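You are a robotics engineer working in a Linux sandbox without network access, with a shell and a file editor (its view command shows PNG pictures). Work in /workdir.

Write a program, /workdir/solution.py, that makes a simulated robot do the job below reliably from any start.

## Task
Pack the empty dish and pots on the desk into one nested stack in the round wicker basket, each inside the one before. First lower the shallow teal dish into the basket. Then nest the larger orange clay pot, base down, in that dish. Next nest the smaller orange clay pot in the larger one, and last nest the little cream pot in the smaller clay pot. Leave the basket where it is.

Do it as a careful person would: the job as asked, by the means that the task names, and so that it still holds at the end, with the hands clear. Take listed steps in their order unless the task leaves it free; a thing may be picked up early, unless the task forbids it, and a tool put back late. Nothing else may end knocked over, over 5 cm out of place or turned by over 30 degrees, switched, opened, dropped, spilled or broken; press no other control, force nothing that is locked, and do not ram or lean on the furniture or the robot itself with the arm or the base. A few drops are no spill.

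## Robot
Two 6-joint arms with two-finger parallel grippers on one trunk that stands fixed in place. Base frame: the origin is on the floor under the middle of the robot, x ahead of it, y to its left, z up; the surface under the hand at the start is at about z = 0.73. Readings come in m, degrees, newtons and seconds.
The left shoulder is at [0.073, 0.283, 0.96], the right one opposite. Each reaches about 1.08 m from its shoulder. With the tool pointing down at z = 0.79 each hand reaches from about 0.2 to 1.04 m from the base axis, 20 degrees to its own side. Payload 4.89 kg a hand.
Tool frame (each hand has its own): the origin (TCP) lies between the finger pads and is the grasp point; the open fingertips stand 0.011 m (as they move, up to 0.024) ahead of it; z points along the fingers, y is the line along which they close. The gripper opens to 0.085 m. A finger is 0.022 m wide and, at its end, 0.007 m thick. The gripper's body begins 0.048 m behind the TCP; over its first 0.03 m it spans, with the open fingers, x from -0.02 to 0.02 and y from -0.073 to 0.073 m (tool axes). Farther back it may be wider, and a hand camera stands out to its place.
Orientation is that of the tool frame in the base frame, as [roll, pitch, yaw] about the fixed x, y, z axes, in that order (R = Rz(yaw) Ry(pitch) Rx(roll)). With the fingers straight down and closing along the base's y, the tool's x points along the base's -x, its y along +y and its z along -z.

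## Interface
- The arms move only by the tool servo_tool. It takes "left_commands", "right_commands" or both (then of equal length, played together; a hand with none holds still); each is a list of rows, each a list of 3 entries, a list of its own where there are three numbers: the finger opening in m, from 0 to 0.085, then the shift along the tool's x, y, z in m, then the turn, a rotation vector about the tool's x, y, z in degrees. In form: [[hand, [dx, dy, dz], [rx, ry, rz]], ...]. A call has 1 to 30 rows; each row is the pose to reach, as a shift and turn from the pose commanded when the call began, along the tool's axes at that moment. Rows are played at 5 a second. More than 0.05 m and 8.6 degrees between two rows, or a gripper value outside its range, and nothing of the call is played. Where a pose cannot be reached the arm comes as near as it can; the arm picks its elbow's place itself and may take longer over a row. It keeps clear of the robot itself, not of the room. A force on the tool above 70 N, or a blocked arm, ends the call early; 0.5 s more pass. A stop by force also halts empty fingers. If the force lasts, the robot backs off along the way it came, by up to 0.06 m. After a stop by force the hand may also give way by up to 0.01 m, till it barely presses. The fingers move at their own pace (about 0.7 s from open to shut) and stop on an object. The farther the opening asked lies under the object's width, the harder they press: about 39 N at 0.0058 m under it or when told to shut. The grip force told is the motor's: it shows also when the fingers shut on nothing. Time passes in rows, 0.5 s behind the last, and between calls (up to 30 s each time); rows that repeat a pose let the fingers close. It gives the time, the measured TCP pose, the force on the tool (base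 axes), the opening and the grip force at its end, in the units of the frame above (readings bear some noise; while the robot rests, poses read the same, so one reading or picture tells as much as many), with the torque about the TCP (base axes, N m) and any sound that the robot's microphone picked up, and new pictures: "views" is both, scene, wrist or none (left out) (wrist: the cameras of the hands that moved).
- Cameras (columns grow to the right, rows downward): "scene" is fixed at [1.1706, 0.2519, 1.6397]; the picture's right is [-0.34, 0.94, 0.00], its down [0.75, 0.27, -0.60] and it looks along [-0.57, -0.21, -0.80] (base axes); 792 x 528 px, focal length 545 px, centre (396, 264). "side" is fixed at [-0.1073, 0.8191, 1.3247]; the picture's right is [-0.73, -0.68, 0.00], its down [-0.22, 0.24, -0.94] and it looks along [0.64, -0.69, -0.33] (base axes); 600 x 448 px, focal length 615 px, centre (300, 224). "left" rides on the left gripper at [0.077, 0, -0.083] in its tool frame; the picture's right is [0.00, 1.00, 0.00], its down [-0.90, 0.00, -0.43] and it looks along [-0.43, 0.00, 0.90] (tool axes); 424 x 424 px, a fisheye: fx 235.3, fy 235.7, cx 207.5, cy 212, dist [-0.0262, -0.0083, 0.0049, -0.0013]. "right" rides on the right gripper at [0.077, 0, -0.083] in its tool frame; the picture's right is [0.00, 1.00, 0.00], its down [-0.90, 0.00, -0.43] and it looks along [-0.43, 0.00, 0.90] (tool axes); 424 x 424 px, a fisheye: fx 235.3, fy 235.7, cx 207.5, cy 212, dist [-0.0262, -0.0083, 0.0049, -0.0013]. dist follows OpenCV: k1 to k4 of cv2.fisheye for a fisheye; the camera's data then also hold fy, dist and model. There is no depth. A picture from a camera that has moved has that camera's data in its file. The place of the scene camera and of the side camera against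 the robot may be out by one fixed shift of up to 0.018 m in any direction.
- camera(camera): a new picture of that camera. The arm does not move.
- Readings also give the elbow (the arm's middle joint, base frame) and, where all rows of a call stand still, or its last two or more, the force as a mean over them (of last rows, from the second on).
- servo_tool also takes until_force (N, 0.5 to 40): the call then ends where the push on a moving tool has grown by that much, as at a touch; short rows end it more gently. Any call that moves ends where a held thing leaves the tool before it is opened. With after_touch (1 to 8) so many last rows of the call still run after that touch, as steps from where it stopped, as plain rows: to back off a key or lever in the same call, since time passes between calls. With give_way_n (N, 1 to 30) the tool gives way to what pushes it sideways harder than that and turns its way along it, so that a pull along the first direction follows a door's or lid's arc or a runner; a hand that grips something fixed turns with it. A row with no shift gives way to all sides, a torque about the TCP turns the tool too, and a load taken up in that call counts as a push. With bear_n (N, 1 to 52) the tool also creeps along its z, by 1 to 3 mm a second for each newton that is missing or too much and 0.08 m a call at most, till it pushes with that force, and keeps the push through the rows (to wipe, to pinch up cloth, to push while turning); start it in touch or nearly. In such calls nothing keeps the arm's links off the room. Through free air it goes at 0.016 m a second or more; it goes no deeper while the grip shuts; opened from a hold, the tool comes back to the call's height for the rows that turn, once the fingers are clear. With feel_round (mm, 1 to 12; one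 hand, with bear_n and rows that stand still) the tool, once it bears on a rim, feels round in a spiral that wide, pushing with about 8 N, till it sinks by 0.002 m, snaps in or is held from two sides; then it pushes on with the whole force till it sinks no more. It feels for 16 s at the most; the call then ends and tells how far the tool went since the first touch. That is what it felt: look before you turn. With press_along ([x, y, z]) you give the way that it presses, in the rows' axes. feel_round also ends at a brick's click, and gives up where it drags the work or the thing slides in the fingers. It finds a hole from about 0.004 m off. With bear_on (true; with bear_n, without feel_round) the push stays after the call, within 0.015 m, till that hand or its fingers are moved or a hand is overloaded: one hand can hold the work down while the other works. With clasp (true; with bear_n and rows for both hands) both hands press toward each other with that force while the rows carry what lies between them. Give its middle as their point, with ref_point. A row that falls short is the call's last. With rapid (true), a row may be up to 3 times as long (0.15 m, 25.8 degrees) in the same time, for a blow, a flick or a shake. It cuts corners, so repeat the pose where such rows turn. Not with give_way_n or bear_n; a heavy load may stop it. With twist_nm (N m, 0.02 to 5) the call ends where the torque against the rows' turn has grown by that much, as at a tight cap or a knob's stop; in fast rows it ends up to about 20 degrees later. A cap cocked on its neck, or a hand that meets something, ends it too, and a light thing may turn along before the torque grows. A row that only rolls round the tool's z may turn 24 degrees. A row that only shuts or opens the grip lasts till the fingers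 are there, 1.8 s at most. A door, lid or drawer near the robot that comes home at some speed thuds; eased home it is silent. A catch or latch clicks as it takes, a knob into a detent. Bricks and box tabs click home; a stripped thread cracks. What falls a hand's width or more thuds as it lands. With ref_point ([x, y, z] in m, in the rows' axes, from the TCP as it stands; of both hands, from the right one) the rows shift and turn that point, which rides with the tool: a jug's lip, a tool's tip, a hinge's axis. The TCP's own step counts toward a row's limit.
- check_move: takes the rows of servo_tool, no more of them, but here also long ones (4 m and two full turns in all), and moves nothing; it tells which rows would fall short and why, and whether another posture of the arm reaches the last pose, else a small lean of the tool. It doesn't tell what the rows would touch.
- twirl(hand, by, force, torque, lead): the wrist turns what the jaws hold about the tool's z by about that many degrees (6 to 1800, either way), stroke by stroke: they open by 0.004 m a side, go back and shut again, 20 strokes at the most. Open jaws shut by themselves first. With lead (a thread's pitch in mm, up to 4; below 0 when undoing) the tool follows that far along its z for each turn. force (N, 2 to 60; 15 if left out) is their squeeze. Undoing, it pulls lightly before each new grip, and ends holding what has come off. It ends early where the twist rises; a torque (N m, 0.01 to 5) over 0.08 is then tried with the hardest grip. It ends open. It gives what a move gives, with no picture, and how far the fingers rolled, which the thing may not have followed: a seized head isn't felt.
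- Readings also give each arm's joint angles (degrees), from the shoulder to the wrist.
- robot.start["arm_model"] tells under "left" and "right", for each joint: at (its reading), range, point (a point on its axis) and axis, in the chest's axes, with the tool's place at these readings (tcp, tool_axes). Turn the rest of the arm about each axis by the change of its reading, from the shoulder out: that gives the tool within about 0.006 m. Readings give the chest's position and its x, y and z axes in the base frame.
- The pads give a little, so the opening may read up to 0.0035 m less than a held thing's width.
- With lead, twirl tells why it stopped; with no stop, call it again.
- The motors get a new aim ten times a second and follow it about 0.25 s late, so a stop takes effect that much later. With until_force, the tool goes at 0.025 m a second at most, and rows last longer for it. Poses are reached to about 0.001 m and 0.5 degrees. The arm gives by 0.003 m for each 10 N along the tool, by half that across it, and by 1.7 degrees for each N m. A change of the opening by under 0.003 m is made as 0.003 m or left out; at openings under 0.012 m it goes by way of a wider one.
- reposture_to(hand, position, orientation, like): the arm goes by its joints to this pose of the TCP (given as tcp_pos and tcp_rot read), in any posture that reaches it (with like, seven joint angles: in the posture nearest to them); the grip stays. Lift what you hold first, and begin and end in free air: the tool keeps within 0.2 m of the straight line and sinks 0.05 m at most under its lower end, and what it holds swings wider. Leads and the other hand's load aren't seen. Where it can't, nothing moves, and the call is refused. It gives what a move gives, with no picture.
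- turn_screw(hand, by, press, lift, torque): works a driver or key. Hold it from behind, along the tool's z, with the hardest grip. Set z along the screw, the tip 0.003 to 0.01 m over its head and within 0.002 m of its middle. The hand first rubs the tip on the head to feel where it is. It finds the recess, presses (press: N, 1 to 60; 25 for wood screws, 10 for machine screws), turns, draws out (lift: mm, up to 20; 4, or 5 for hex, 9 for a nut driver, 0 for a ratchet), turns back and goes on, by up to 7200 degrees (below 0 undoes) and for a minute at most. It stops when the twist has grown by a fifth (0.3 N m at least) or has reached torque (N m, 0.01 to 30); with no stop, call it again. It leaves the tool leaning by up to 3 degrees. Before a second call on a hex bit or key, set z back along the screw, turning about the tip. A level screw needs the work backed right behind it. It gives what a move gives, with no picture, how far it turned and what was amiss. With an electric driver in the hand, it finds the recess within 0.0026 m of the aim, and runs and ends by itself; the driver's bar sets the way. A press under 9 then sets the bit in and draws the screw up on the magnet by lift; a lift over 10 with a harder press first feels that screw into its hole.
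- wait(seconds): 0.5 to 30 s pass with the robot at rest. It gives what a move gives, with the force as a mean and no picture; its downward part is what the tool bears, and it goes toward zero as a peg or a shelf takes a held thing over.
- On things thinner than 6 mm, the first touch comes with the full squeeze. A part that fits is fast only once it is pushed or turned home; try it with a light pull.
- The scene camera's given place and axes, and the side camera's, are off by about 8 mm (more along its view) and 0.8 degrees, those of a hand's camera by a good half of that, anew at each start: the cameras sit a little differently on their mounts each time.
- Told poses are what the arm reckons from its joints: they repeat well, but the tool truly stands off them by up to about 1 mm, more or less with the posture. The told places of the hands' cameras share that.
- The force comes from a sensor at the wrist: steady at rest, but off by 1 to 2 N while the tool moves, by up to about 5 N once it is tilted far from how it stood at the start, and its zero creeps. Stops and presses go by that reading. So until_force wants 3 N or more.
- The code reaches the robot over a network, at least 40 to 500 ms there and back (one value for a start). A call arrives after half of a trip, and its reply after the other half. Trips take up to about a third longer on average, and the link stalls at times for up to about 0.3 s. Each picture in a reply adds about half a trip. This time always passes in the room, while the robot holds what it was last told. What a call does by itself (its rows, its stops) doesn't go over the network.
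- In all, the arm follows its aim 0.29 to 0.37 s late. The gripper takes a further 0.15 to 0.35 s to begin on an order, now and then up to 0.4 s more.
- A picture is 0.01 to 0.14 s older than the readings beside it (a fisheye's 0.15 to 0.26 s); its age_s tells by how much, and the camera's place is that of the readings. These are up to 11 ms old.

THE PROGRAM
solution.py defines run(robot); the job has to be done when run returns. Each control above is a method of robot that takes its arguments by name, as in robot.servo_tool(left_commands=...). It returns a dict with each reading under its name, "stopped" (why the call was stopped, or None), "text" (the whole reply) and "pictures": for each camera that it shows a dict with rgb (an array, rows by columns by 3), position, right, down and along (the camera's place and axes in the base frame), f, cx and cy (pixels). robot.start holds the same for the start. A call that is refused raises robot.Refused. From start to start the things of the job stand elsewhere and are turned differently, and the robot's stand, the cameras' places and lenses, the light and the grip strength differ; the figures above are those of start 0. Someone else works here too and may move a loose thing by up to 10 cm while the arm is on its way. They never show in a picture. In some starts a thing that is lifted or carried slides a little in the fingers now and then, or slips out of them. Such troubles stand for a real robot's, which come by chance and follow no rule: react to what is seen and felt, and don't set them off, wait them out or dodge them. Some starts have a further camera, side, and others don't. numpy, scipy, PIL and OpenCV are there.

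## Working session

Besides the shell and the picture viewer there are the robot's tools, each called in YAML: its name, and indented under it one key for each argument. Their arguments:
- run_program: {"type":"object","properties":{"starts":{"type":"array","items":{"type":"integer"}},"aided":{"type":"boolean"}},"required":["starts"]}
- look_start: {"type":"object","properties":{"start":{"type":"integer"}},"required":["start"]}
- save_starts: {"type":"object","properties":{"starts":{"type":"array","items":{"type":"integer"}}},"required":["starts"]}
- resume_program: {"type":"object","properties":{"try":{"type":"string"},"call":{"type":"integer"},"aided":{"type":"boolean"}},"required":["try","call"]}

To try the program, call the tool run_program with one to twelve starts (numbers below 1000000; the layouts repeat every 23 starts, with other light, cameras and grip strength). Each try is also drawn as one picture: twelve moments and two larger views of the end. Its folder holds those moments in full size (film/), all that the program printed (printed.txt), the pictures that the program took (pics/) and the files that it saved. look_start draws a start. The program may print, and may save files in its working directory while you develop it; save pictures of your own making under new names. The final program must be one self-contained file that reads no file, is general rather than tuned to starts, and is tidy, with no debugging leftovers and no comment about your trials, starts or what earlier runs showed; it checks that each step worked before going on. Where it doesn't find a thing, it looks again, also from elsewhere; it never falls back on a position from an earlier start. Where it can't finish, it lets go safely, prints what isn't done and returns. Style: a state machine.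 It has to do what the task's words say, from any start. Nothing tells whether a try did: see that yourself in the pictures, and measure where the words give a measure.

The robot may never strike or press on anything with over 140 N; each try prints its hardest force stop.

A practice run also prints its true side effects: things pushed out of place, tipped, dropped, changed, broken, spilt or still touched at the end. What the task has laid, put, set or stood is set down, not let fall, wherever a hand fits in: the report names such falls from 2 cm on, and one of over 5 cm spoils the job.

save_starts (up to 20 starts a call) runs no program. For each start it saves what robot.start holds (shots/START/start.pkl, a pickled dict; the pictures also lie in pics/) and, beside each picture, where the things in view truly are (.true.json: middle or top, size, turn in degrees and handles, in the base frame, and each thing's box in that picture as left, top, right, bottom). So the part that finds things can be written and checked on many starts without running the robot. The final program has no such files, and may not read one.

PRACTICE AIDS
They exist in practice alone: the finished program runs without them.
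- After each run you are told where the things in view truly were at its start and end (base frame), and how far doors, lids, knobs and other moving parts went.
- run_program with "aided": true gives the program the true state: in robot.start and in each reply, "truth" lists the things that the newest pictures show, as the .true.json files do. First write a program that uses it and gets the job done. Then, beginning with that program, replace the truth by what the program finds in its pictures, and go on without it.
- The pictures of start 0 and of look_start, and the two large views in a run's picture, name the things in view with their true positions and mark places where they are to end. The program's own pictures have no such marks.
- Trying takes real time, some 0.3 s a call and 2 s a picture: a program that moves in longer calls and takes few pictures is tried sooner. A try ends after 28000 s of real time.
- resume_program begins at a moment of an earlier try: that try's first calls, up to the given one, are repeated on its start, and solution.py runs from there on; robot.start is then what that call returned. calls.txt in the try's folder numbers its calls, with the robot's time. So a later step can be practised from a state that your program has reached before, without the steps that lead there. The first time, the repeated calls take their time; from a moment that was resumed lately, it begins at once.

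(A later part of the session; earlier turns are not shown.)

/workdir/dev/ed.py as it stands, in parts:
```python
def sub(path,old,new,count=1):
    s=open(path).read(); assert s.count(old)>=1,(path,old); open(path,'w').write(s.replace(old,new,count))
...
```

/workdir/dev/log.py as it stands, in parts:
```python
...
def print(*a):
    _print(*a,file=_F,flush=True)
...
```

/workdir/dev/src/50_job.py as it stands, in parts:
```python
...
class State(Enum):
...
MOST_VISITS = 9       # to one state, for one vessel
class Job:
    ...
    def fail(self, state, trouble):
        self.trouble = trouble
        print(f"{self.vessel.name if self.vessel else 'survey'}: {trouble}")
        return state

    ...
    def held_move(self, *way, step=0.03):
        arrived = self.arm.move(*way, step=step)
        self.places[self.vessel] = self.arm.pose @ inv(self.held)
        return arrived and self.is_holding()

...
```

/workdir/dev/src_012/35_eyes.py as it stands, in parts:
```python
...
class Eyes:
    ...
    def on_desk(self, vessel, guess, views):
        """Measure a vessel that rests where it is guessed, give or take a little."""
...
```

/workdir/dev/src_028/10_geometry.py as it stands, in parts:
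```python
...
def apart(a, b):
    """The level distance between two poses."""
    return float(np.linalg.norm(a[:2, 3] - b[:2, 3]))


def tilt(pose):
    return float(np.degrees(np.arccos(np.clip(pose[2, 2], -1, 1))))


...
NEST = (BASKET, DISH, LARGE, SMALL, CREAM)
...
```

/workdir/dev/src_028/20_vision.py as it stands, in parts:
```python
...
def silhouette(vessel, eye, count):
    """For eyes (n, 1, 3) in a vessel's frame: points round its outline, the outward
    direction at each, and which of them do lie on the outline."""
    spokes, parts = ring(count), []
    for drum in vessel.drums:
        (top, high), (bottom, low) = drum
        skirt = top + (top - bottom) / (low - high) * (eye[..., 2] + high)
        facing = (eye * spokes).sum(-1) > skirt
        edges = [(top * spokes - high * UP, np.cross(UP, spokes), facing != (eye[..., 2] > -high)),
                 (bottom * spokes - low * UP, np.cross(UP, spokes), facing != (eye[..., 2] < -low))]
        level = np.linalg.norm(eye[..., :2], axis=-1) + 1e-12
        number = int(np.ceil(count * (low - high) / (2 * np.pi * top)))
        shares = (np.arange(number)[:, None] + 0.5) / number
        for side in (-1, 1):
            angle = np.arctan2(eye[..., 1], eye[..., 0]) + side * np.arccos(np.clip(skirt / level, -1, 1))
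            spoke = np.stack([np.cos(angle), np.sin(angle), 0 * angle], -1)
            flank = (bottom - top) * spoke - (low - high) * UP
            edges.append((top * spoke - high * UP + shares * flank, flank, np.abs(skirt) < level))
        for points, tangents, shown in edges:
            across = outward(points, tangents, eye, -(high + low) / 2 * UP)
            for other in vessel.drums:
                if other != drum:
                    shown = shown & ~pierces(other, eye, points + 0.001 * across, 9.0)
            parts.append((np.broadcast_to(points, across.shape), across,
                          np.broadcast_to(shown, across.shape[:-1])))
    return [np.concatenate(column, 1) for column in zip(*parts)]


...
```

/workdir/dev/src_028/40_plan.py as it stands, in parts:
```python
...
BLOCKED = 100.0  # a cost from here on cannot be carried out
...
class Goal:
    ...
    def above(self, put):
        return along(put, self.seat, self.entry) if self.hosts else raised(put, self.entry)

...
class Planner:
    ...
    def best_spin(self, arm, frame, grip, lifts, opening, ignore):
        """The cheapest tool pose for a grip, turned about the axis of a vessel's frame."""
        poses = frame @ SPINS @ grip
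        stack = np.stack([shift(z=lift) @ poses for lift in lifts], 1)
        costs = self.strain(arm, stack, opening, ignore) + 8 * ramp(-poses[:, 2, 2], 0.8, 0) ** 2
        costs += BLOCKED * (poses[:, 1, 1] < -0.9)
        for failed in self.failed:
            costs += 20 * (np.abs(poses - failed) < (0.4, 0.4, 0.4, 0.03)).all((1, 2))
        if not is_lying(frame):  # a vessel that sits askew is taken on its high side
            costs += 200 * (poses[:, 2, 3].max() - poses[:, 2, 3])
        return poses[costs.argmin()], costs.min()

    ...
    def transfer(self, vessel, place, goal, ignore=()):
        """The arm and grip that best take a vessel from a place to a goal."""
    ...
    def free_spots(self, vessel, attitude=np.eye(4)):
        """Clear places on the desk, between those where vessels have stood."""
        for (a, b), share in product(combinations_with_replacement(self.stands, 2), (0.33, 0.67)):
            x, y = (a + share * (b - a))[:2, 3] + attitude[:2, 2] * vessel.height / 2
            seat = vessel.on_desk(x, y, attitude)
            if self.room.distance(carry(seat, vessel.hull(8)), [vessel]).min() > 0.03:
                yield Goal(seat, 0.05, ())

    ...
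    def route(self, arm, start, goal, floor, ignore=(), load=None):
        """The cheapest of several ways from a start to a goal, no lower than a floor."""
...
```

```bash
cd /workdir; sed -n 960,1362p solution.py
```

```text
            plans[-1].cost += onward + 5 * apart(goal.seat, final.seat)
        return min(plans, key=lambda plan: plan.cost, default=None)

    def skim(self, arm, goal, ignore, load):
        """How far toward a goal a load can go at its present height, well clear of everything."""
        way = (goal - arm.pose)[:2, 3]
        poses = np.array([shift(*share * way) @ arm.pose for share in np.linspace(0, 1, 21)])
        costs = self.strain(arm, poses[:, None], arm.opening, ignore, load)
        clear = np.logical_and.accumulate(costs < min(costs[0] + 0.2, BLOCKED))
        return poses[max(clear.sum() - 1, 0)]

    def route(self, arm, start, goal, floor, ignore=(), load=None):
        """The cheapest of several ways from a start to a goal, no lower than a floor."""
        options = []
        for rise, back in product((0, 0.03, 0.06, 0.10, 0.16), (0, 0.08, 0.18)):
            first, last = (at_height(pose, max(pose[2, 3], floor + rise)) for pose in (start, goal))
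            middle = shift(x=-back) @ blend(first, last, [0.5])[0]
            shares = np.linspace(0, 1, 9)
            poses = np.concatenate([blend(first, middle, shares), blend(middle, last, shares)])
            cost = self.strain(arm, poses[None], arm.opening, ignore, load)[0] + 6 * rise + 4 * back
            options.append((cost, [first, middle, last, goal] if back else [first, last, goal]))
        return min(options, key=lambda option: option[0])[1]


# ---------------------------------------------------------------- the job

class State(Enum):
    SURVEY = auto()
    SELECT = auto()
    SEARCH = auto()
    PLAN = auto()
    APPROACH = auto()
    GRIP = auto()
    LIFT = auto()
    CARRY = auto()
    AIM = auto()
    LOWER = auto()
    RELEASE = auto()
    CHECK = auto()
    LOST = auto()
    SET_DOWN = auto()
    RELOCATE = auto()
    GIVE_UP = auto()
    FINISH = auto()
    DONE = auto()


# x, y toward the arm's own side, z, and the turn toward that side
LOOKOUTS = ((0.68, 0.22, 1.04, -75), (0.80, 0.22, 1.10, 0), (0.74, 0.02, 1.04, 75), (0.64, 0.10, 1.02, 0))
TRAVEL = DESK + 0.18  # the empty hand crosses the desk no lower than this
HOVER = 0.08
MOST_LEAN = 8         # of the stack
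MOST_VISITS = 9       # to one state, for one vessel


class Job:
    """The state machine. Each state is the method of its name and returns the next state."""

    def __init__(self, robot):
        self.robot = robot
        self.arms = [Arm(robot, side) for side in ("left", "right")]
        self.room, self.stack = Room(), [BASKET]
        self.places = self.room.places
        self.eyes = Eyes(robot, self.room, self.stack)
        self.planner = Planner(self.arms, self.room)
        self.vessel = None    # the one that is being nested
        self.missing = []     # those that have to be searched for
        self.choice = None    # the plan for taking it
        self.goal = None
        self.origin = None    # where it was taken from
        self.held = None      # the tool in its frame, while it is held
        self.put = None       # the tool's pose for letting it go
        self.trouble = ""
        self.visits = Counter()

    def run(self):
        state = State.SURVEY
        while state is not State.DONE:
            self.visits[self.vessel, state] += 1
            if self.visits[self.vessel, state] > MOST_VISITS and state not in (State.GIVE_UP, State.FINISH):
                state = self.fail(State.GIVE_UP, f"too many attempts to {state.name.lower()}")
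            try:
                state = getattr(self, state.name.lower())()
            except self.robot.Refused as refusal:
                ending = state in (State.GIVE_UP, State.FINISH)
                state = self.fail(State.DONE if ending else State.GIVE_UP, f"refused: {refusal}")
        left = [vessel.name for vessel in NEST if vessel not in self.stack]
        print(f"Not nested: {', '.join(left)} ({self.trouble})." if left else "All are nested in the basket.")
        if self.lean() > MOST_LEAN:
            print(f"The stack still leans by {self.lean():.0f} degrees.")

    # ---- helpers

    def fail(self, state, trouble):
        self.trouble = trouble
        print(f"{self.vessel.name if self.vessel else 'survey'}: {trouble}")
        return state

    def miss(self, vessel):
        vessel = self.eyes.face() if vessel in self.stack else vessel
        if vessel not in self.missing:
            self.missing.append(vessel)
        return self.fail(State.SEARCH if self.held is None else State.SET_DOWN,
                         f"the {vessel.name} is not seen where it should be")

    def replan(self, trouble):
        """A grasp did not work: choose another."""
        self.planner.failed.append(self.choice.pick)
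        return self.fail(State.PLAN, trouble)

    def mishap(self, trouble):
        """Something went wrong with a vessel in the hand."""
        if self.is_holding():
            return self.fail(State.SET_DOWN, trouble)
        return self.fail(State.LOST, "it is not in the fingers")

    def lookouts(self, arm):
        return [shift(x, y * arm.outward, z) @ turn(z=angle * arm.outward) @ DOWN
                for x, y, z, angle in LOOKOUTS]

    def travel(self, pose, opening=OPEN):
        self.arm.grip = opening
        return self.arm.move(*self.planner.route(self.arm, self.arm.pose, pose, TRAVEL))

    def use(self, arm):
        if arm is not self.arm:
            self.travel(self.arm.home)
            self.arm = arm

    def lean(self):
        return tilt(self.places[LARGE]) if LARGE in self.stack else 0

    def needs_righting(self):
        """Whether the larger pot leans while it is still empty and can be taken again."""
        return self.stack[-1] is LARGE and self.lean() > MOST_LEAN

    def seat_in_stack(self):
        vessel = self.vessel
        seat = self.places[self.stack[-1]] @ shift(z=vessel.seat)
        if vessel is LARGE:  # it stands upright, however the dish lies
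            foot = seat @ shift(z=-vessel.height)
            seat = shift(*foot[:2, 3], self.places[BASKET][2, 3] + DISH.seat + LARGE.seat)
        top = max(self.places[member][2, 3] for member in self.stack)
        return Goal(seat, top + 0.018 + vessel.height - seat[2, 3], tuple(self.stack))

    def is_holding(self):
        least, most = self.vessel.held
        return least < self.arm.opening < most

    def see_held(self, view):
        """Measure how the vessel hangs in the fingers; True where it is there."""
        seen = self.eyes.in_hand(self.vessel, self.arm.pose @ inv(self.held), view, self.arm)
        if seen.good:
            self.held = inv(seen.pose) @ self.arm.pose
            self.places[self.vessel] = seen.pose
        return seen.good and self.is_holding()

    def held_move(self, *way, step=0.03):
        arrived = self.arm.move(*way, step=step)
        self.places[self.vessel] = self.arm.pose @ inv(self.held)
        return arrived and self.is_holding()

    def bring(self, goal):
        """Carry the held vessel to above a goal; True where it got there."""
        vessel = self.vessel
        self.put, cost = self.planner.put(self.arm, vessel, self.choice.side, self.held, goal)
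        if cost > HOPELESS:
            return False
        above, load = goal.above(self.put), carry(inv(self.held), vessel.hull(8))
        start = self.arm.pose
        if vessel is CREAM:  # it has no collar to hang by, so it is kept low where it can be
            start = self.planner.skim(self.arm, above, [vessel], load)
        return self.held_move(start, *self.planner.route(self.arm, start, above, above[2, 3], [vessel], load))

    def let_go(self):
        """Open the fingers, a little higher if they have no room for it, and draw back."""
        arm, wide = self.arm, self.arm.opening + self.vessel.loosen
        for retry in range(3):
            if retry:
                arm.set_fingers(0)
                arm.move(raised(arm.pose, 0.006))
            if arm.set_fingers(wide):
                break
        self.held = None
        arm.move(raised(arm.pose, 0.03), step=0.006)
        arm.move(raised(arm.pose, HOVER - 0.03))

    def stand_on_desk(self):
        """Stand the held vessel where planned, else as near as can be to where it was taken."""
        vessel = self.vessel
        goals = sorted(self.planner.free_spots(vessel), key=lambda goal: apart(goal.seat, self.origin))
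        for goal in ([] if self.goal.hosts else [self.goal]) + goals[:8]:
            if self.bring(goal) or not self.is_holding():
                break
        if self.is_holding():
            lowest = carry(self.arm.pose @ inv(self.held), vessel.hull(24))[:, 2].min()
            self.arm.feel(raised(self.arm.pose, DESK - 0.01 - lowest))
        self.places[vessel] = self.arm.pose @ inv(self.held)
        self.let_go()

    def is_seated(self, pose):
        local = inv(self.seat_in_stack().seat) @ pose
        most_tilt = MOST_LEAN if self.vessel is LARGE else 12
        return apart(local, np.eye(4)) < 0.014 and -0.018 < local[2, 3] < 0.012 and tilt(local) < most_tilt

    # ---- states

    def survey(self):
        """Look over the desk with both hands, calibrate their cameras and map the room."""
        shots = [(arm.side, self.robot.start["pictures"][arm.side], arm.pose, arm.opening)
                 for arm in self.arms]
        self.arms[1].move(self.arms[1].home)
        for arm in self.arms:
            for pose in self.lookouts(arm):
                arm.move(pose)
                shots.append(self.eyes.shoot(arm))
            if not arm.move(arm.home):
                return self.fail(State.GIVE_UP, f"the {arm.side} arm is blocked")
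        self.eyes.guess_places([self.eyes.develop(shot) for shot in shots])
        self.eyes.calibrate(shots)
        self.room.carve([self.eyes.develop(shot) for shot in shots])
        self.planner.stands = list(self.places.values())
        self.missing = [vessel for vessel in NEST if vessel not in self.places]
        return State.SELECT

    def select(self):
        """First find what is missing, then take the next vessel, or the last one again if it leans."""
        if self.missing:
            return State.SEARCH
        if self.needs_righting():
            self.stack.pop()
        if len(self.stack) == len(NEST):
            return State.FINISH
        self.vessel = NEST[len(self.stack)]
        return State.PLAN

    def search(self):
        """Look for a missing vessel from the lookouts of one arm, then of the other."""
        vessel = self.missing.pop(0)
        may_lie = vessel is not DISH and vessel not in self.stack
        for arm in sorted(self.arms, key=lambda arm: arm is not self.arm):
            self.use(arm)
            views = []
            for pose in self.lookouts(arm):
                self.travel(pose)
                views.append(self.eyes.look(arm))
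            if self.eyes.find(vessel, views, {False, may_lie}, 0.35):
                return State.SELECT
        return self.fail(State.GIVE_UP, f"the {vessel.name} cannot be found")

    def plan(self):
        """Choose arm and grip; go by way of a free spot where no one grip will do."""
        vessel, place, final = self.vessel, self.places[self.vessel], self.seat_in_stack()
        around = self.stack if self.eyes.over_basket(place) else ()
        choice = self.planner.transfer(vessel, place, final, around)
        if choice.cost >= BLOCKED or is_lying(place):
            choice = self.planner.detour(vessel, place, final, around)
        if choice is None or choice.cost >= BLOCKED:
            return self.fail(State.GIVE_UP, "no hand can reach it clear of other things")
        self.choice, self.goal, self.origin = choice, choice.goal, place
        return State.APPROACH

    def approach(self):
        """Come down to the grasp in two stages, looking again at each."""
        vessel, pick = self.vessel, self.choice.pick
        self.use(self.choice.arm)
        for stage in range(2):
            if not (self.arm.move(pick @ shift(z=-0.035)) if stage
                    else self.travel(raised(pick, HOVER), self.choice.opening)):
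                return self.replan("the hand did not get there")
            if not self.eyes.follow(self.eyes.look(self.arm), vessel):
                return self.miss(vessel)
            place = self.places[vessel]
            pick = place @ inv(self.origin) @ self.choice.pick
            if steps(pick, self.choice.pick, 0.012, 10) > 1:
                return self.fail(State.PLAN, "it has been moved")
        self.choice.pick, self.origin = pick, place
        if not is_lying(place):
            self.planner.stands.append(place)
        return State.GRIP

    def grip(self):
        arm = self.arm
        if arm.feel(self.choice.pick) > 0.004:
            arm.move(self.choice.pick @ shift(z=-0.04))
            return self.replan("the fingers met something")
        self.held = self.choice.grip
        arm.set_fingers(0)
        return State.LIFT if self.is_holding() else self.fail(State.LOST, "the fingers missed it")

    def lift(self):
        if not self.held_move(raised(self.arm.pose, 0.025), step=0.01):
            return self.mishap("it did not come up")
        end_on = self.vessel is CREAM and is_lying(self.origin)  # the camera cannot measure it then
        seen = end_on or self.see_held(self.eyes.look(self.arm))
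        if self.is_holding() and not self.goal.hosts:
            return State.SET_DOWN
        return State.CARRY if seen else self.mishap("it does not hang as it should")

    def carry(self):
        return State.AIM if self.bring(self.goal) else self.mishap("it did not get there")

    def aim(self):
        """Look at the held vessel and at the stack, and line them up."""
        vessel, view = self.vessel, self.eyes.look(self.arm)
        if not self.see_held(view):
            return self.mishap("it does not hang as it should")
        host, before = self.stack[-1], self.goal.seat
        view.clear = view.without(vessel, self.places[vessel])
        if not self.eyes.follow(view, host, skip=vessel):
            return self.miss(host)
        if self.needs_righting():
            return self.mishap("the pot that it goes into leans")
        if host is not self.eyes.face():
            self.eyes.refine(host, view)
        self.goal = self.seat_in_stack()
        if apart(before, self.goal.seat) > 0.02:
            return self.fail(State.CARRY, "the stack has been moved")
        grip = self.goal.release(vessel, self.choice.side, self.held)
        spin = yaw(inv(self.goal.seat) @ self.put) - yaw(grip)
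        self.put = self.goal.seat @ turn(z=spin) @ grip
        above = self.goal.above(self.put)
        if steps(self.arm.pose, above, 0.02, 12) > 1:
            return self.fail(State.CARRY, "it has slid in the fingers")
        far_off = steps(self.arm.pose, above, 0.008, 5) > 1
        if not self.held_move(above, step=0.015):
            return self.mishap("it did not get there")
        return State.AIM if far_off else State.LOWER

    def lower(self):
        """Go down until the vessel bears, or as far as the fingers have room to open."""
        vessel, arm, above, seat = self.vessel, self.arm, self.arm.pose, self.goal.seat
        end = along(self.put, seat, -0.004 if vessel is DISH else -0.008)
        tips = carry(inv(self.places[self.stack[-1]]) @ end, tip_corners(arm.opening + vessel.loosen))
        short = arm.feel(along(end, seat, max(0, -vessel.dip - tips[:, 2].min())))
        self.places[vessel] = expected = arm.pose @ inv(self.held)
        if vessel is DISH:  # it is hard to take out again, so first see that it has not slid
            self.see_held(self.eyes.look(arm))
        if not self.is_holding():
            return self.mishap("it came out of the fingers")
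        slid = steps(expected, self.places[vessel], 0.012, 7) > 1
        if short < 0.018 and not slid:
            return State.RELEASE
        trouble = "it has slid in the fingers" if slid else "it caught on the way down"
        if self.held_move(above, step=0.015) and self.visits[vessel, State.LOWER] % 2:
            return self.fail(State.AIM, trouble)
        return self.mishap(trouble)

    def release(self):
        self.let_go()
        return State.CHECK

    def check(self):
        """See that the vessel rests upright in its seat, if need be from a second viewpoint."""
        vessel, sightings = self.vessel, []
        for second in (False, True):
            if second:
                self.arm.move(shift(x=-0.04, z=0.05) @ self.arm.pose)
            view = self.eyes.look(self.arm)
            self.places[vessel] = self.seat_in_stack().seat
            self.eyes.follow(view, self.stack[-1], skip=vessel)
            seen = self.eyes.in_seat(vessel, self.seat_in_stack().seat, view)
            if seen.good and self.is_seated(seen.pose):
                self.places[vessel] = seen.pose
                self.stack.append(vessel)
                return State.SELECT
            sightings.append(seen)
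        best = max(sightings, key=lambda seen: seen.support * seen.good)
        if not best.good:
            return self.miss(vessel)
        self.places[vessel] = best.pose
        return self.fail(State.PLAN, "it sits askew")

    def lost(self):
        """The fingers are empty: open them and draw back."""
        self.let_go()
        return State.CHECK if self.eyes.over_basket(self.places[self.vessel]) else State.RELOCATE

    def set_down(self):
        self.stand_on_desk()
        return State.RELOCATE

    def relocate(self):
        """See where on the desk the vessel has come to rest."""
        vessel, last = self.vessel, self.places[self.vessel]
        if not is_lying(last):
            self.places[vessel] = vessel.on_desk(*last[:2, 3])
        return State.SELECT if self.eyes.follow(self.eyes.look(self.arm), vessel) else self.miss(vessel)

    def give_up(self):
        if self.held is not None:
            self.stand_on_desk()
        return State.FINISH

    def finish(self):
        if self.room.gaps is not None:
            self.travel(self.arm.home)
        return State.DONE


def run(robot):
    Job(robot).run()
```

```bash
cd /workdir; cat dev/ed.py; awk 'length>105{print FILENAME":"FNR": "length": "$0}' dev/src/*.py; echo; cat dev/fault.py; echo; cat dev/log.py; cat dev/summ.py
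```

```text
def sub(path,old,new,count=1):
    s=open(path).read(); assert s.count(old)>=1,(path,old); open(path,'w').write(s.replace(old,new,count))
def between(path,a,b,new):
    s=open(path).read(); i=s.index(a); j=s.index(b,i); open(path,'w').write(s[:i]+new+s[j:])
dev/src/20_vision.py:98: 106:     within = (np.linalg.norm(points[..., :2], axis=-1) < vessel.mouth) & (points[..., 2] > -vessel.height)
dev/src/20_vision.py:122: 106:             angle = np.arctan2(eye[..., 1], eye[..., 0]) + side * np.arccos(np.clip(skirt / level, -1, 1))
dev/src/20_vision.py:276: 110:             likely &= np.linalg.norm(middles[:, :2] - where[:2, 3], axis=1) > other.radius + vessel.radius / 3
dev/src/20_vision.py:300: 107:     poses = np.array([vessel.on_desk(0, 0, attitude) for attitude in attitudes])[:, None].repeat(len(x), 1)
dev/src/35_eyes.py:108: 106:             seen = max(seen, *askew, key=lambda other: other.support * other.good + 0.1 * (other is seen))
dev/src/40_plan.py:98: 108:         options = [(goal, self.transfer(vessel, goal.seat, final).cost) for goal in self.free_spots(vessel)]
dev/src/50_job.py:25: 106: LOOKOUTS = ((0.68, 0.22, 1.04, -75), (0.80, 0.22, 1.10, 0), (0.74, 0.02, 1.04, 75), (0.64, 0.10, 1.02, 0))
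dev/src/50_job.py:57: 108:             if self.visits[self.vessel, state] > MOST_VISITS and state not in (State.GIVE_UP, State.FINISH):
dev/src/50_job.py:65: 110:         print(f"Not nested: {', '.join(left)} ({self.trouble})." if left else "All are nested in the basket.")
dev/src/50_job.py:150: 110:         return self.held_move(start, *self.planner.route(self.arm, start, above, above[2, 3], [vessel], load))
dev/src/50_job.py:181: 107:         return apart(local, np.eye(4)) < 0.014 and -0.018 < local[2, 3] < 0.012 and tilt(local) < most_tilt


# ======== development faults only ========
_rng=np.random.default_rng(); _done=set()
_carry=Job.carry
def _fcarry(j):
    k=_S[j.vessel]; a=j.arm
    if k in _FAULT.get('topple','') and ('t',k) not in _done:
        _done.add(('t',k)); v=j.vessel
        if _FAULT.get('toward'):
            d=(j.places[BASKET]-j.places[v])[:2,3]; j.held_move(shift(*d*max(0,1-0.165/np.linalg.norm(d)))@a.pose)
        p=j.places[v]; c=p@shift(z=-v.height/2)
        best=None
        for n in range(40):
            ang=_rng.uniform(0,6.283); goal=raised(c@turn(55*np.cos(ang),55*np.sin(ang),0)@inv(c)@a.pose,0.012)
            cost=j.planner.strain(a,goal[None,None],0.06,[v])[0]+BLOCKED*(goal[2,2]>-0.5)
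            if _FAULT.get('toward'): cost+=50*(unit((goal@inv(a.pose)@p)[:2,2])@unit(d)<0.9)
            if best is None or cost<best[0]: best=(cost,goal)
            if cost<8: break
        j.held_move(raised(a.pose,0.015),best[1]); a.set_fingers(a.opening+0.03); a.set_fingers(a.opening); print('FAULT topple',k,round(best[0],1))
        return State.LOST
    if k in _FAULT.get('drop','') and ('d',k) not in _done:
        _done.add(('d',k)); j.held_move(raised(a.pose,_rng.uniform(0.02,0.09))); a.set_fingers(a.opening+0.02); print('FAULT drop',k); return State.LOST
    if k in _FAULT.get('stack','') and ('s',k) not in _done:
        _done.add(('s',k)); ang=_rng.uniform(0,6.283); d=_FAULT.get('by',0.09)
        for m in j.stack: j.places[m]=shift(d*np.cos(ang),d*np.sin(ang))@j.places[m]
        j.goal=j.seat_in_stack(); print('FAULT stack',k,round(ang,1))
    return _carry(j)
Job.carry=_fcarry
_lower=Job.lower
def _flower(j):
    k=_S[j.vessel]; a=j.arm
    if k in _FAULT.get('over','') and ('o',k) not in _done and j.goal.hosts:
        _done.add(('o',k)); j.held_move(shift(*_rng.normal(0,0.006,2))@a.pose); a.set_fingers(a.opening+0.02); print('FAULT over',k); return State.LOST
    if k in _FAULT.get('askew','') and ('a',k) not in _done and j.goal.hosts:
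        _done.add(('a',k)); v=j.vessel; ang=_rng.uniform(0,6.283); f=j.goal.seat@shift(z=-v.height)
        j.put=raised(f@turn(16*np.cos(ang),16*np.sin(ang),0)@inv(f)@j.put,0.006); j.held_move(raised(j.put,j.goal.entry)); a.feel(j.put); print('FAULT askew',k); return State.RELEASE
    return _lower(j)
Job.lower=_flower
def push(self, pose):
    """The arm and the tool's poses (clear, before, after) that best push the
    leaning larger pot upright with shut fingers, and their cost."""
    way, options = unit(pose[:3, 2] * (1, 1, 0)), []
    before, after = (rim[:3, 3] + LARGE.radius * unit(way - (way @ rim[:3, 2]) * rim[:3, 2])
                     for rim in (pose, LARGE.righted(pose)))
    for arm, spin, lean in product(self.arms, (-45, 0, 45), (0, 12, 24)):
        attitude = turn(y=-lean) @ turn(z=spin) @ DOWN
        beside = way * (np.abs(way @ attitude[:3, :2]) @ TIP)
        poses = np.array([shift(*point + beside) @ attitude @ shift(z=0.012 - fingertip(0))
                          for point in (before + 0.02 * way + 0.09 * UP, before + 0.015 * way, after)])
        cost = self.strain(arm, poses[None], 0, NEST)[0] + (lean / 20) ** 2
        options.append((arm, poses, cost))
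    return min(options, key=lambda option: option[2])

Planner.push=push
Vessel.righted=lambda self,pose: shift(*self.rocker(pose)[:3, 3]) @ inv(self.rocker(np.eye(4)))
_select=Job.select
def _fselect(j):
    k=_S[j.stack[-1]]
    if k in _FAULT.get('lean','') and ('l',k) not in _done and not j.missing:
        _done.add(('l',k)); ang=_rng.uniform(0,6.283); way=np.array([np.cos(ang),np.sin(ang),0]); p=j.places[LARGE]
        fake=about(LARGE.righted(p),LARGE.rocker(LARGE.righted(p)),turn(*0.5*np.cross(UP,way)))
        arm,(clear,before,after),cost=j.planner.push(fake); j.use(arm); j.travel(clear,0); arm.feel(before); arm.feel(shift(*-0.023*way)@after,force=6); arm.move(clear)
        arm.move(shift(*(j.places[BASKET]-clear)[:2,3])@clear); ok=j.eyes.follow(j.eyes.look(arm),LARGE)
        print('FAULT lean',k,round(np.degrees(ang)),ok,'est',round(j.lean()),'true',j.robot.T[LARGE]['tilt'],'cost',round(cost,1))
    return _select(j)
Job.select=_fselect


# ======== development logging only ========
import pickle as _pk
_F=open('log.txt','w'); _print=print
def print(*a):
    _print(*a,file=_F,flush=True)
_N={'sorting dish':DISH,'wicker pot':BASKET,'brush pot':CREAM}; _S={BASKET:'B',DISH:'D',LARGE:'L',SMALL:'S',CREAM:'C'}
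class _R:
    def __init__(s,r): s._r=r; s.start=r.start; s.Refused=r.Refused; s.T={}; s.clock=0; s.n=0; s.calls=[]; s._note(r.start)
    def _note(s,r):
        s.clock=r.get('clock',s.clock)
        for t in r.get('truth') or []:
            if 'size' not in t: continue
            n=_N.get(t['name'])
            if t['name']=='clay flower pot': n=LARGE if max(t['size'])>0.11 else SMALL
            if n: s.T[n]=t
        if r.get('stopped') and 'as much as was asked' not in r['stopped']: print('    STOP',r['stopped'][:200])
        if 'sound' in r.get('text','') and 'heard' in str(r.keys()): print('    SOUND',[v for k,v in r.items() if 'heard' in k])
    def __getattr__(s,k):
        f=getattr(s._r,k)
        def g(**a):
            r=f(**a); s.n+=1; s._note(r); return r
        return g
_meas=measure; _M=[]; _VW=[]; _cur=[None]
def measure(vessel,guess,view,slack,others,sunk=False,pivot=None):
    m=_meas(vessel,guess,view,slack,others,sunk,pivot); j=_cur[0]; views=[view]
    if j is not None and j.vessel is not None:
        ids=[]
        for w in views:
            if not hasattr(w,'id'): w.id=len(_VW); _VW.append(getattr(w,'shot',None))
            ids.append(w.id)
        _M.append(dict(v=_S[vessel],guess=guess,views=ids,slack=slack,others={_S[k]:p for k,p in (others or {}).items()},sunk=sunk,pivot=pivot,pose=m.pose,support=m.support,seen=m.seen,state=j._state,cur=_S[j.vessel],truth={_S[k]:t for k,t in j.robot.T.items()}))
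    return m
_dev=Eyes.develop
def _develop(s,shot):
    w=_dev(s,shot); w.shot=(shot[1],s.mounts[shot[0]],shot[2],shot[3]); return w
Eyes.develop=_develop
_cal=Eyes.calibrate
def _calibrate(s,shots):
    _pk.dump((shots,{_S[k]:t for k,t in _cur[0].robot.T.items()}),open('survey.pkl','wb')); _cal(s,shots)
Eyes.calibrate=_calibrate
def _wrap(name):
    f=getattr(Job,name)
    def g(j):
        j._state=name; n0=len(_M); out=f(j); R=j.robot; a=j.arm
        def desc(v):
            if v not in j.places: return _S[v]+':?'
            p=j.places[v]; c=(p@shift(z=-v.height/2))[:3,3]; t=R.T.get(v)
            ms=[m for m in _M[n0:] if m['v']==_S[v]]
            q=' q%.2f/%.2f'%(ms[-1]['support'],ms[-1]['seen']) if ms else ''
            if t is None: return '%s %s t%.0f%s'%(_S[v],c.round(3),tilt(p),q)
            return '%s %s t%s err%s t%.0f%s'%(_S[v],t['centre'],t['tilt'],((c-t['centre'])*1000).round().astype(int).tolist(),tilt(p),q)
        vs=list(NEST) if name in('survey','finish') else [] if name in ('select','plan') else [j.vessel]+([NEST[NEST.index(j.vessel)-1]] if name in('aim','check','release','lower') else [])
        x=''
        if name=='plan' and j.choice: x='%s cost %.2f side %d tooltilt %.0f roll %.0f hosts %d'%(j.choice.arm.side,j.choice.cost,j.choice.side,tilt(j.choice.pick@DOWN),j.choice.arm.posture(j.choice.pick)[1],len(j.goal.hosts))
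        if name=='lower': x='dz %.1f'%(1000*(a.pose-j.put)[2,3])
        if name!='select': print('%3d %5.1f %-8s'%(R.n,R.clock,name),' | '.join(desc(v) for v in vs),'w%.1f'%(a.opening*1000),'f%s'%np.round(a.reply[a.side+'_contact_force'],0).astype(int).tolist(),x)
        return out
    setattr(Job,name,g)
for _s in State:
    if _s is not State.DONE: _wrap(_s.name.lower())
_sf=Arm.set_fingers
def _set_fingers(a,o):
    w=a.opening; r=_sf(a,o)
    if o>0: print('%3d %5.1f fingers %.1f -> %.1f asked %.1f'%(a.robot.n,a.robot.clock,1000*w,1000*a.opening,1000*o),np.round(a.reply[a.side+'_contact_force'],0),a.reply[a.side+'_gripper_force'])
    return r
Arm.set_fingers=_set_fingers
_sk=Planner.skim
def _skim(s,arm,goal,ignore,load):
    p=_sk(s,arm,goal,ignore,load); print('%3d %5.1f skim from'%(arm.robot.n,arm.robot.clock),arm.pose[:3,3].round(3),'to',p[:3,3].round(3),'goal',goal[:3,3].round(3)); return p
Planner.skim=_skim
def run(robot):
    np.set_printoptions(suppress=True,precision=4)
    j=Job(_R(robot)); _cur[0]=j
    try: j.run()
    finally:
        _pk.dump((_M,_VW),open('log.pkl','wb'))
import sys,glob,re,os
for d in sorted(glob.glob(f'/workdir/runs/{sys.argv[1]}_*'),key=lambda d:int(d.split('start')[-1])):
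    if not os.path.exists(d+'/log.txt'): print(d,'no log'); continue
    L=open(d+'/log.txt').read().splitlines()
    notes=[l.strip()[:110] for l in L if not re.match(r'\s*\d+ +[\d.]+ [a-z]',l)]
    # falls: true z at lower minus true z at release
    falls=[];last=None;errs=[]
    for l in L:
        m=re.match(r'\s*\d+ +[\d.]+ (\w+) +(\w) \[([^\]]*)\] t([\d.]+) err\[([^\]]*)\]',l)
        if not m: continue
        z=float(m[3].split(',')[2]); e=[int(v) for v in m[5].split(',')]
        if m[1]=='lower': last=z
        if m[1]=='check' and last: falls.append('%s%d/t%s'%(m[2],round(1000*(last-z)),m[4])); last=None
        if m[1] in('approach','lift','aim','check'):
            for mm in re.finditer(r'(\w) \[[^\]]*\] t[\d.]+ err\[([^\]]*)\] t\d+(?: q([\d.]+)/([\d.]+))?',l):
                e=max(abs(int(v)) for v in mm[2].split(','))
                if e>4 or (mm[3] and float(mm[3])<0.72): errs.append(f'{m[1]}:{mm[1]}:{e}:q{mm[3]}')
    fin=[l for l in L if ' finish ' in l]; falls.append('end '+'/'.join(re.findall(r'\] t([\d.]+) err',fin[-1])) if fin else 'nofinish')
    falls+=['STR->'+re.search(r'\] t([\d.]+) err',l)[1] for l in L if ' straighten ' in l]
    print(os.path.basename(d),L[-2].split()[:2],' '.join(falls),'|',' '.join(errs)); 
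    for n in notes:
        if 'All are' not in n: print('      ',n)
```

```bash
cd /workdir; cat > /tmp/e.py <<'EOF'
import sys; sys.path.insert(0,'dev')
from ed import sub
V='dev/src/20_vision.py'; E='dev/src/35_eyes.py'; P='dev/src/40_plan.py'; J='dev/src/50_job.py'
sub(V,"""    within = (np.linalg.norm(points[..., :2], axis=-1) < vessel.mouth) & (points[..., 2] > -vessel.height)
""","""    within = np.linalg.norm(points[..., :2], axis=-1) < vessel.mouth
    within &= points[..., 2] > -vessel.height
""")
sub(V,"""            angle = np.arctan2(eye[..., 1], eye[..., 0]) + side * np.arccos(np.clip(skirt / level, -1, 1))
""","""            angle = bearing + side * np.arccos(np.clip(skirt / level, -1, 1))
""")
sub(V,"""        level = np.linalg.norm(eye[..., :2], axis=-1) + 1e-12
""","""        level = np.linalg.norm(eye[..., :2], axis=-1) + 1e-12
        bearing = np.arctan2(eye[..., 1], eye[..., 0])
""")
sub(V,"""            likely &= np.linalg.norm(middles[:, :2] - where[:2, 3], axis=1) > other.radius + vessel.radius / 3
""","""            distances = np.linalg.norm(middles[:, :2] - where[:2, 3], axis=1)
            likely &= distances > other.radius + vessel.radius / 3
""")
sub(V,"""    poses = np.array([vessel.on_desk(0, 0, attitude) for attitude in attitudes])[:, None].repeat(len(x), 1)
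""","""    poses = np.array([[vessel.on_desk(0, 0, attitude)] for attitude in attitudes]).repeat(len(x), 1)
""")
sub(E,"""            seen = max(seen, *askew, key=lambda other: other.support * other.good + 0.1 * (other is seen))
""","""            seen = max(seen, *askew,
                       key=lambda other: other.support * other.good + 0.1 * (other is seen))
""")
sub(P,"""        options = [(goal, self.transfer(vessel, goal.seat, final).cost) for goal in self.free_spots(vessel)]
""","""        options = [(goal, self.transfer(vessel, goal.seat, final).cost)
                   for goal in self.free_spots(vessel)]
""")
sub(P,"""        costs += BLOCKED * (poses[:, 1, 1] < -0.9)
""","""        costs += BLOCKED * (poses[:, 1, 1] < -0.9)  # the yaw wraps round near half a turn
""")
sub(J,"""LOOKOUTS = ((0.68, 0.22, 1.04, -75), (0.80, 0.22, 1.10, 0), (0.74, 0.02, 1.04, 75), (0.64, 0.10, 1.02, 0))
""","""LOOKOUTS = ((0.68, 0.22, 1.04, -75), (0.80, 0.22, 1.10, 0),
            (0.74, 0.02, 1.04, 75), (0.64, 0.10, 1.02, 0))
""")
sub(J,'''    """The state machine. Each state is the method of its name and returns the next state."""
''','''    """The state machine. Each state is the method of its name and returns the next state.

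    After SURVEY, each vessel goes through
        SELECT, PLAN, APPROACH, GRIP, LIFT, CARRY, AIM, LOWER, RELEASE, CHECK.
    One that slips or does not go in comes back to SELECT by LOST or SET_DOWN and RELOCATE,
    one that is not seen by SEARCH. What cannot be put right leads to GIVE_UP.
    """
''')
sub(J,"""            self.visits[self.vessel, state] += 1
            if self.visits[self.vessel, state] > MOST_VISITS and state not in (State.GIVE_UP, State.FINISH):
""","""            self.visits[self.vessel, state] += 1
            if self.visits[self.vessel, state] > MOST_VISITS and state not in ENDING:
""")
sub(J,"""                ending = state in (State.GIVE_UP, State.FINISH)
                state = self.fail(State.DONE if ending else State.GIVE_UP, f"refused: {refusal}")
        left = [vessel.name for vessel in NEST if vessel not in self.stack]
        print(f"Not nested: {', '.join(left)} ({self.trouble})." if left else "All are nested in the basket.")
""","""                state = self.fail(State.DONE if state in ENDING else State.GIVE_UP, f"refused: {refusal}")
        left = ", ".join(vessel.name for vessel in NEST if vessel not in self.stack)
        print(f"Not nested: {left} ({self.trouble})." if left else "All are nested in the basket.")
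""")
sub(J,"""# x, y toward the arm's own side""","""ENDING = (State.GIVE_UP, State.FINISH)
# x, y toward the arm's own side""")
sub(J,"""        return self.held_move(start, *self.planner.route(self.arm, start, above, above[2, 3], [vessel], load))
""","""        way = self.planner.route(self.arm, start, above, above[2, 3], [vessel], load)
        return self.held_move(start, *way)
""")
sub(J,"""        return apart(local, np.eye(4)) < 0.014 and -0.018 < local[2, 3] < 0.012 and tilt(local) < most_tilt
""","""        aside, above = apart(local, np.eye(4)), local[2, 3]
        return aside < 0.014 and -0.018 < above < 0.012 and tilt(local) < most_tilt
""")
sub(J,"""                state = self.fail(State.DONE if state in ENDING else State.GIVE_UP, f"refused: {refusal}")
""","""                state = self.fail(State.DONE if state in ENDING else State.GIVE_UP, str(refusal))
""")
EOF
python3 /tmp/e.py; awk 'length>105{print FILENAME":"FNR": "length": "$0}' dev/src/*.py; dev/build.sh log "stack='DS',by=0.09,drop='L',topple='S'"; python3 dev/summ.py 028
```

```text
1520 solution.py
028_start140 ['86', '200.1'] D14/t0 L0/t1 S30/t2 C25/t2 end 0/0/2/2/2 | check:B:4:q0.67
028_start141 ['124', '277.4'] D14/t0 L0/t1 S22/t3 C21/t3 end 0/0/1/3/3 | lift:C:9:q0.98
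       STOP stopped in row 9 (left hand): the held thing left the tool; the commanded pose is now the measured one
       cream pot: it is not in the fingers
       cream pot: the cream pot is not seen where it should be
028_start142 ['86', '220.1'] D14/t0 L0/t1 S32/t1 C23/t1 end 0/0/1/1/1 | 
028_start143 ['86', '179.5'] D14/t0 L0/t2 S32/t4 C24/t4 end 0/0/3/4/4 | check:B:3:q0.67
028_start144 ['92', '203.4'] D14/t0 L0/t0 S30/t0 C24/t1 end 0/0/0/1/1 | 
       teal dish: it has been moved
028_start145 ['86', '177.2'] D14/t0 L0/t0 S32/t1 C20/t1 end 0/0/0/1/1 | 
028_start146 ['87', '214.3'] D14/t0 L0/t1 S31/t1 C25/t1 end 0/0/1/1/1 | 
028_start147 ['98', '198.1'] D14/t0 L0/t0 S41/t1 C20/t1 end 0/0/1/1/1 | approach:D:76:q1.00
       teal dish: the teal dish is not seen where it should be
028_start148 ['91', '193.0'] D15/t0 L0/t1 S31/t2 C23/t2 end 0/0/2/2/2 | approach:C:3:q0.47
       cream pot: it has been moved
028_start149 ['88', '199.5'] D15/t0 L0/t2 S44/t2 C22/t2 end 0/0/2/2/2 | 
028_start150 ['90', '194.8'] D15/t0 L0/t1 S42/t3 C20/t2 end 0/0/2/2/2 | 
       teal dish: it has been moved
028_start151 ['92', '197.3'] D15/t0 L0/t2 S33/t2 C27/t3 end 0/0/3/3/3 | 
       larger clay pot: it has been moved
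```

```bash
cd /workdir; for f in dev/x[1-8].py; do echo "== $f"; head -c 1300 $f; echo; done; ls runs | sed 's/_start.*//' | uniq -c | tr '\n' ' '
```

```text
== dev/x1.py
def run(robot):
    print(robot.start['truth'])
    T=truth(robot.start)
    L=Arm(robot,'left'); Rr=Arm(robot,'right')
    def look(a,n,h=0.06,yaws=(0,),back=0.0):
        c=np.array(T[n]['centre']); top=T[n]['foot_top_z'][1]
        for y in yaws:
            R=tool(y)
            p=np.array([c[0],c[1],top+h])+R[:,0]*back
            if np.linalg.norm(p[:2]-a.p[:2])>0.08:
                a.go([a.p[0],a.p[1],0.97]); a.go([p[0],p[1],0.97],R)
            r=a.go(p,R,hold=2,views='wrist'); a.say(n)
        return r
    r=look(L,'small',0.06,(0,-80,80)); print(r['text']); print(r.keys())
    look(L,'cream',0.06,(0,-80,80))
    look(L,'basket',0.06,(0,-80,80))
    # touch the floor of the basket and of the desk
    c=np.array(T['basket']['centre'])
    L.go([c[0],c[1],0.86],tool(0),grip=0.0)
    r=L.go([c[0],c[1],0.74],step=0.005,until_force=3,views='wrist'); L.say('basket floor'); print(r['text'])
    L.go([c[0],c[1],0.90])
    L.go([0.75,0.17,0.90]); L.go([0.75,0.17,0.80])
    r=L.go([0.75,0.17,0.74],step=0.005,until_force=3); L.say('desk')
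    L.go([0.75,0.17,0.90],grip=0.085)
    look(L,'dish',0.07,(0,-40),back=0.05)
    L.go([0.7,0.2,1.0],tool(0)); L.go([0.6,0.35,1.1],tool(0))
    look(Rr,'large',0.06,(0,-80,80))
    c=np.array(T['large']['centre'])
    Rr.go([c[0],c[1],0.90],too
== dev/x2.py
def run(robot):
    L=Arm(robot,'left'); Rr=Arm(robot,'right')
    T=truth(robot.start)
    # spread grip on the small pot
    for lean in (0,25):
        c=np.array(T['small']['centre']); R=leaned(0,0,lean)
        L.go([c[0],c[1],0.90],R,grip=0.045)
        T=show(robot); c=np.array(T['small']['centre']); L.go([c[0],c[1],0.86],R,views='wrist')
        p=np.array([c[0],c[1],0.812-(0.013 if lean==0 else 0.009)])-R[:,2]*tip(0.07)
        L.go(p,step=0.008,until_force=4); L.say('in')
        L.fingers(0.085,7,views='both'); L.say('spread')
        L.go(L.p+[0,0,0.04],step=0.008,hold=3,views='both'); L.say('lifted'); print(L.r['left_mean force']); show(robot,['small'],'side')
        L.go(L.p+[0,-0.05,0.0],hold=0); L.go(L.p+[0,0.05,0.0],hold=3);L.say('shaken'); show(robot,['small'],'side')
        L.go(L.p+[0,0,-0.045],step=0.005,until_force=3); L.say('down')
        L.fingers(0.045,5); L.go(L.p+[0,0,0.06]); T=show(robot,['small'])
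    L.go([0.7,0.3,0.95],tool(0))
    # dish
    c=np.array(T['dish']['centre']); head=-25
    R=leaned(head+90,head,30)
    rim=np.array([c[0],c[1],0.766])-hd(head)*0.054
    L.go(rim+[0,0,0.18],R,grip=0.025); T=show(robot); c=np.array(T['dish']['centre']); rim=np.array([c[0],c[1],0.766])-hd(head)*0.054
    p=rim+R[:,2]*(0.018-0.0245)
    L.go(p-R[:,2]*0.
== dev/x3.py
def tr(robot):
    return truth(robot.check_move(left_commands=[[0.08,[0,0,0],[0,0,0]]]))
def run(robot):
    L=Arm(robot,'left'); Rr=Arm(robot,'right')
    T=truth(robot.start)
    # spread grip on the dish
    for lean,depth,w in ((0,0.012,0.085),(0,0.018,0.085),(0,0.025,0.085),(20,0.018,0.085)):
        c=np.array(T['dish']['centre']); R=leaned(0,0,lean)
        L.go([c[0],c[1],0.82],R,grip=0.04)
        T=tr(robot); c=np.array(T['dish']['centre'])
        p=np.array([c[0],c[1],0.766-depth])-R[:,2]*0.016
        L.go(p,step=0.008,until_force=4); L.say('in %s %s'%(lean,depth))
        L.fingers(w,7); L.say('spread'); print(tr(robot)['dish'])
        L.go(L.p+[0,0,0.015],step=0.005,hold=3,views='wrist'); L.say('lifted'); print(tr(robot)['dish'])
        L.go(L.p+[0,0,-0.015],step=0.005)
        L.fingers(0.04,5); L.go(L.p+[0,0,0.06]); T=tr(robot)
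    # inner profile of the basket
    L.go([0.75,0.1,0.9],tool(0),grip=0.0)
    def push(a,n,h,d,dist,top):
        c=np.array(tr(robot)[n]['centre']); 
        a.go([c[0],c[1],0.73+h+0.024]); a.go(np.array([c[0],c[1],0.73+h+0.024])+np.array(d)*dist,step=0.01)
        t=tr(robot)[n]; c2=np.array(t['centre']); gap=(a.p-c2)@np.array(d)
        print(n,'h',h,'dir',d,'tcp-centre',round(gap,4),'moved',(c2-c).round(3),'tilt',t['tilt'],'yaw',t
== dev/x4.py
def run(robot):
    L=Arm(robot,'left'); Rr=Arm(robot,'right')
    L.go([0.55,0.10,1.08],tool(0),grip=0.0)
    # right camera looks level along +y
    R=tool(90); R=Rot.from_euler('x',64.5,degrees=True).as_matrix()@R
    Rr.go([0.55,-0.25,1.15],tool(90)); Rr.go([0.55,-0.10,1.14],R); Rr.say('r')
    for yaw,w in ((0,0.0),(90,0.0),(90,0.03),(90,0.085),(-90,0.06)):
        L.go([0.55,0.10,1.04],tool(yaw),grip=w,hold=5); L.say('l'); robot.camera(camera='right'); 
    Rr.go([0.55,-0.02,1.14],R)
    for yaw,w in ((-90,0.0),):
        L.go([0.55,0.06,1.09],tool(yaw),grip=w,hold=5); L.say('l'); robot.camera(camera='right'); 

== dev/x5.py
def run(robot):
    L=Arm(robot,'left'); Rr=Arm(robot,'right')
    T=truth(robot.start)
    for n,top,lean,depth,w0,w in (('small',0.812,0,0.013,0.04,0.07),('small',0.812,0,0.013,0.04,0.085),('small',0.812,25,0.011,0.04,0.085),('small',0.812,0,0.025,0.035,0.07),
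                                  ('cream',0.80,0,0.022,0.0,0.03),('cream',0.80,0,0.022,0.0,0.045),('cream',0.80,18,0.02,0.0,0.035)):
        c=np.array(T[n]['centre']); R=leaned(0,0,lean)
        L.go([L.p[0],L.p[1],0.88]); L.go([c[0],c[1],0.88],R,grip=w0,hold=3)
        T=tr(robot); c=np.array(T[n]['centre'])
        p=np.array([c[0],c[1],top-depth])-R[:,2]*(0.019 if n=='small' else 0.024)+(np.array([0.003,0,0]) if n=='cream' and lean else 0)
        L.go(p+[0,0,0.03]); L.go(p,step=0.008,until_force=4); print('==',n,lean,depth,w,L.r['stopped'])
        L.fingers(w,7); st(robot,'spread w %s'%L.w,n); f0=L.f
        L.go(L.p+[0,0,0.02],step=0.005,hold=3,views='wrist'); st(robot,'lifted w %s'%L.w,n)
        L.take(robot.wait(seconds=20)); st(robot,'waited %s'%L.r['left_mean force'],n)
        p=L.p.copy()
        L.go(p+[0,0,0.15],step=0.05); L.go(p+[0,0.15,0.15],step=0.05); L.go(p+[0,0,0.15],step=0.05); L.go(p,step=0.05); st(robot,'moved',n)
        rows=[[w,[0,0,-0.12*k],[0,0,0]] for k in (1,1,1,0,0,0)]
        L.take(rob
== dev/x6.py
def run(robot):
    import pickle
    np.set_printoptions(suppress=True,precision=4)
    arms=[Arm(robot,s) for s in ('left','right')]; shots=[]; late=[]
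    def park(a): a.move(shift(0.42,0.48*a.outward,1.08)@turn(z=20*a.outward)@DOWN)
    for a in arms: park(a)
    for a in arms:
        o=a.outward
        for x,y,z,yaw in ((0.68,0.22,1.04,-90),(0.82,0.25,1.10,0),(0.74,0.02,1.04,90),(0.64,0.10,1.0,0)):
            p=shift(x,y*o,z)@turn(z=yaw*o)@DOWN
            a.move(p,p,views='wrist'); shots.append((a.side,a.reply)); p0=a.pose; r0=a.reply
            a.play([a.pose]*4,views='wrist'); late.append((a.side,a.reply))
            g=[cv2.cvtColor(r['pictures'][a.side]['rgb'],cv2.COLOR_RGB2GRAY)[100:240,100:320].astype(np.float32) for r in (r0,a.reply)]
            print(a.side,((a.pose-p0)[:3,3]*1000).round(1),turn_of(inv(p0)@a.pose).round(2),np.round(cv2.phaseCorrelate(*g)[0],2),r0['pictures'][a.side]['age_s'])
        park(a)
    pickle.dump((robot.start,shots,late),open('shots.pkl','wb'))

== dev/x7.py
def run(robot):
    arms=[Arm(robot,s) for s in ('left','right')]
    a=min(arms,key=lambda a:a.w); a.grip=0
    st(robot,'before w%s'%a.w,'small','large','basket')
    a.go(a.p+[0,0,RAISE],hold=2); st(robot,'raised','small','large')
    a.fingers(a.w+LOOSEN,5); a.say('open'); st(robot,'open','small','large','basket')
    a.go(a.p+[0,0,0.03],step=0.006,hold=2); st(robot,'up','small','large','basket')

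== dev/x8.py
def run(robot):
    arms=[Arm(robot,s) for s in ('left','right')]
    a=min(arms,key=lambda a:a.w); a.grip=0
    T=st(robot,'before','large','basket'); d=np.array(T['basket']['centre'])-a.p; d[2]=0; d=unit(d); p0=a.p.copy()
    for far in (0.035,0.042,0.049,0.056,0.063):
        a.go(p0+d*far+[0,0,0.012],step=0.005,hold=2); T=st(robot,'push %.3f f %s'%(far,a.f),'large','basket')
        a.go(p0,step=0.005,hold=2); T=st(robot,'    back','large','basket')
        if T['large']['tilt']<5: break
    for k in range(3):
        r=a.take(robot.wait(seconds=1)); print(r[a.side+'_mean force'],a.f)
        a.go(a.p+[0,0,0.03],hold=2); print('   moved',a.r.get(a.side+'_mean force'),a.f)

      1 003       1 004       1 005       1 006       1 007       3 008       4 009       2 010       1 011       3 012       8 013      12 014       4 015       3 016       3 017      12 018       1 019       1 020       4 021       1 022      12 023       1 024       6 025       4 026       4 027      12 028 
```

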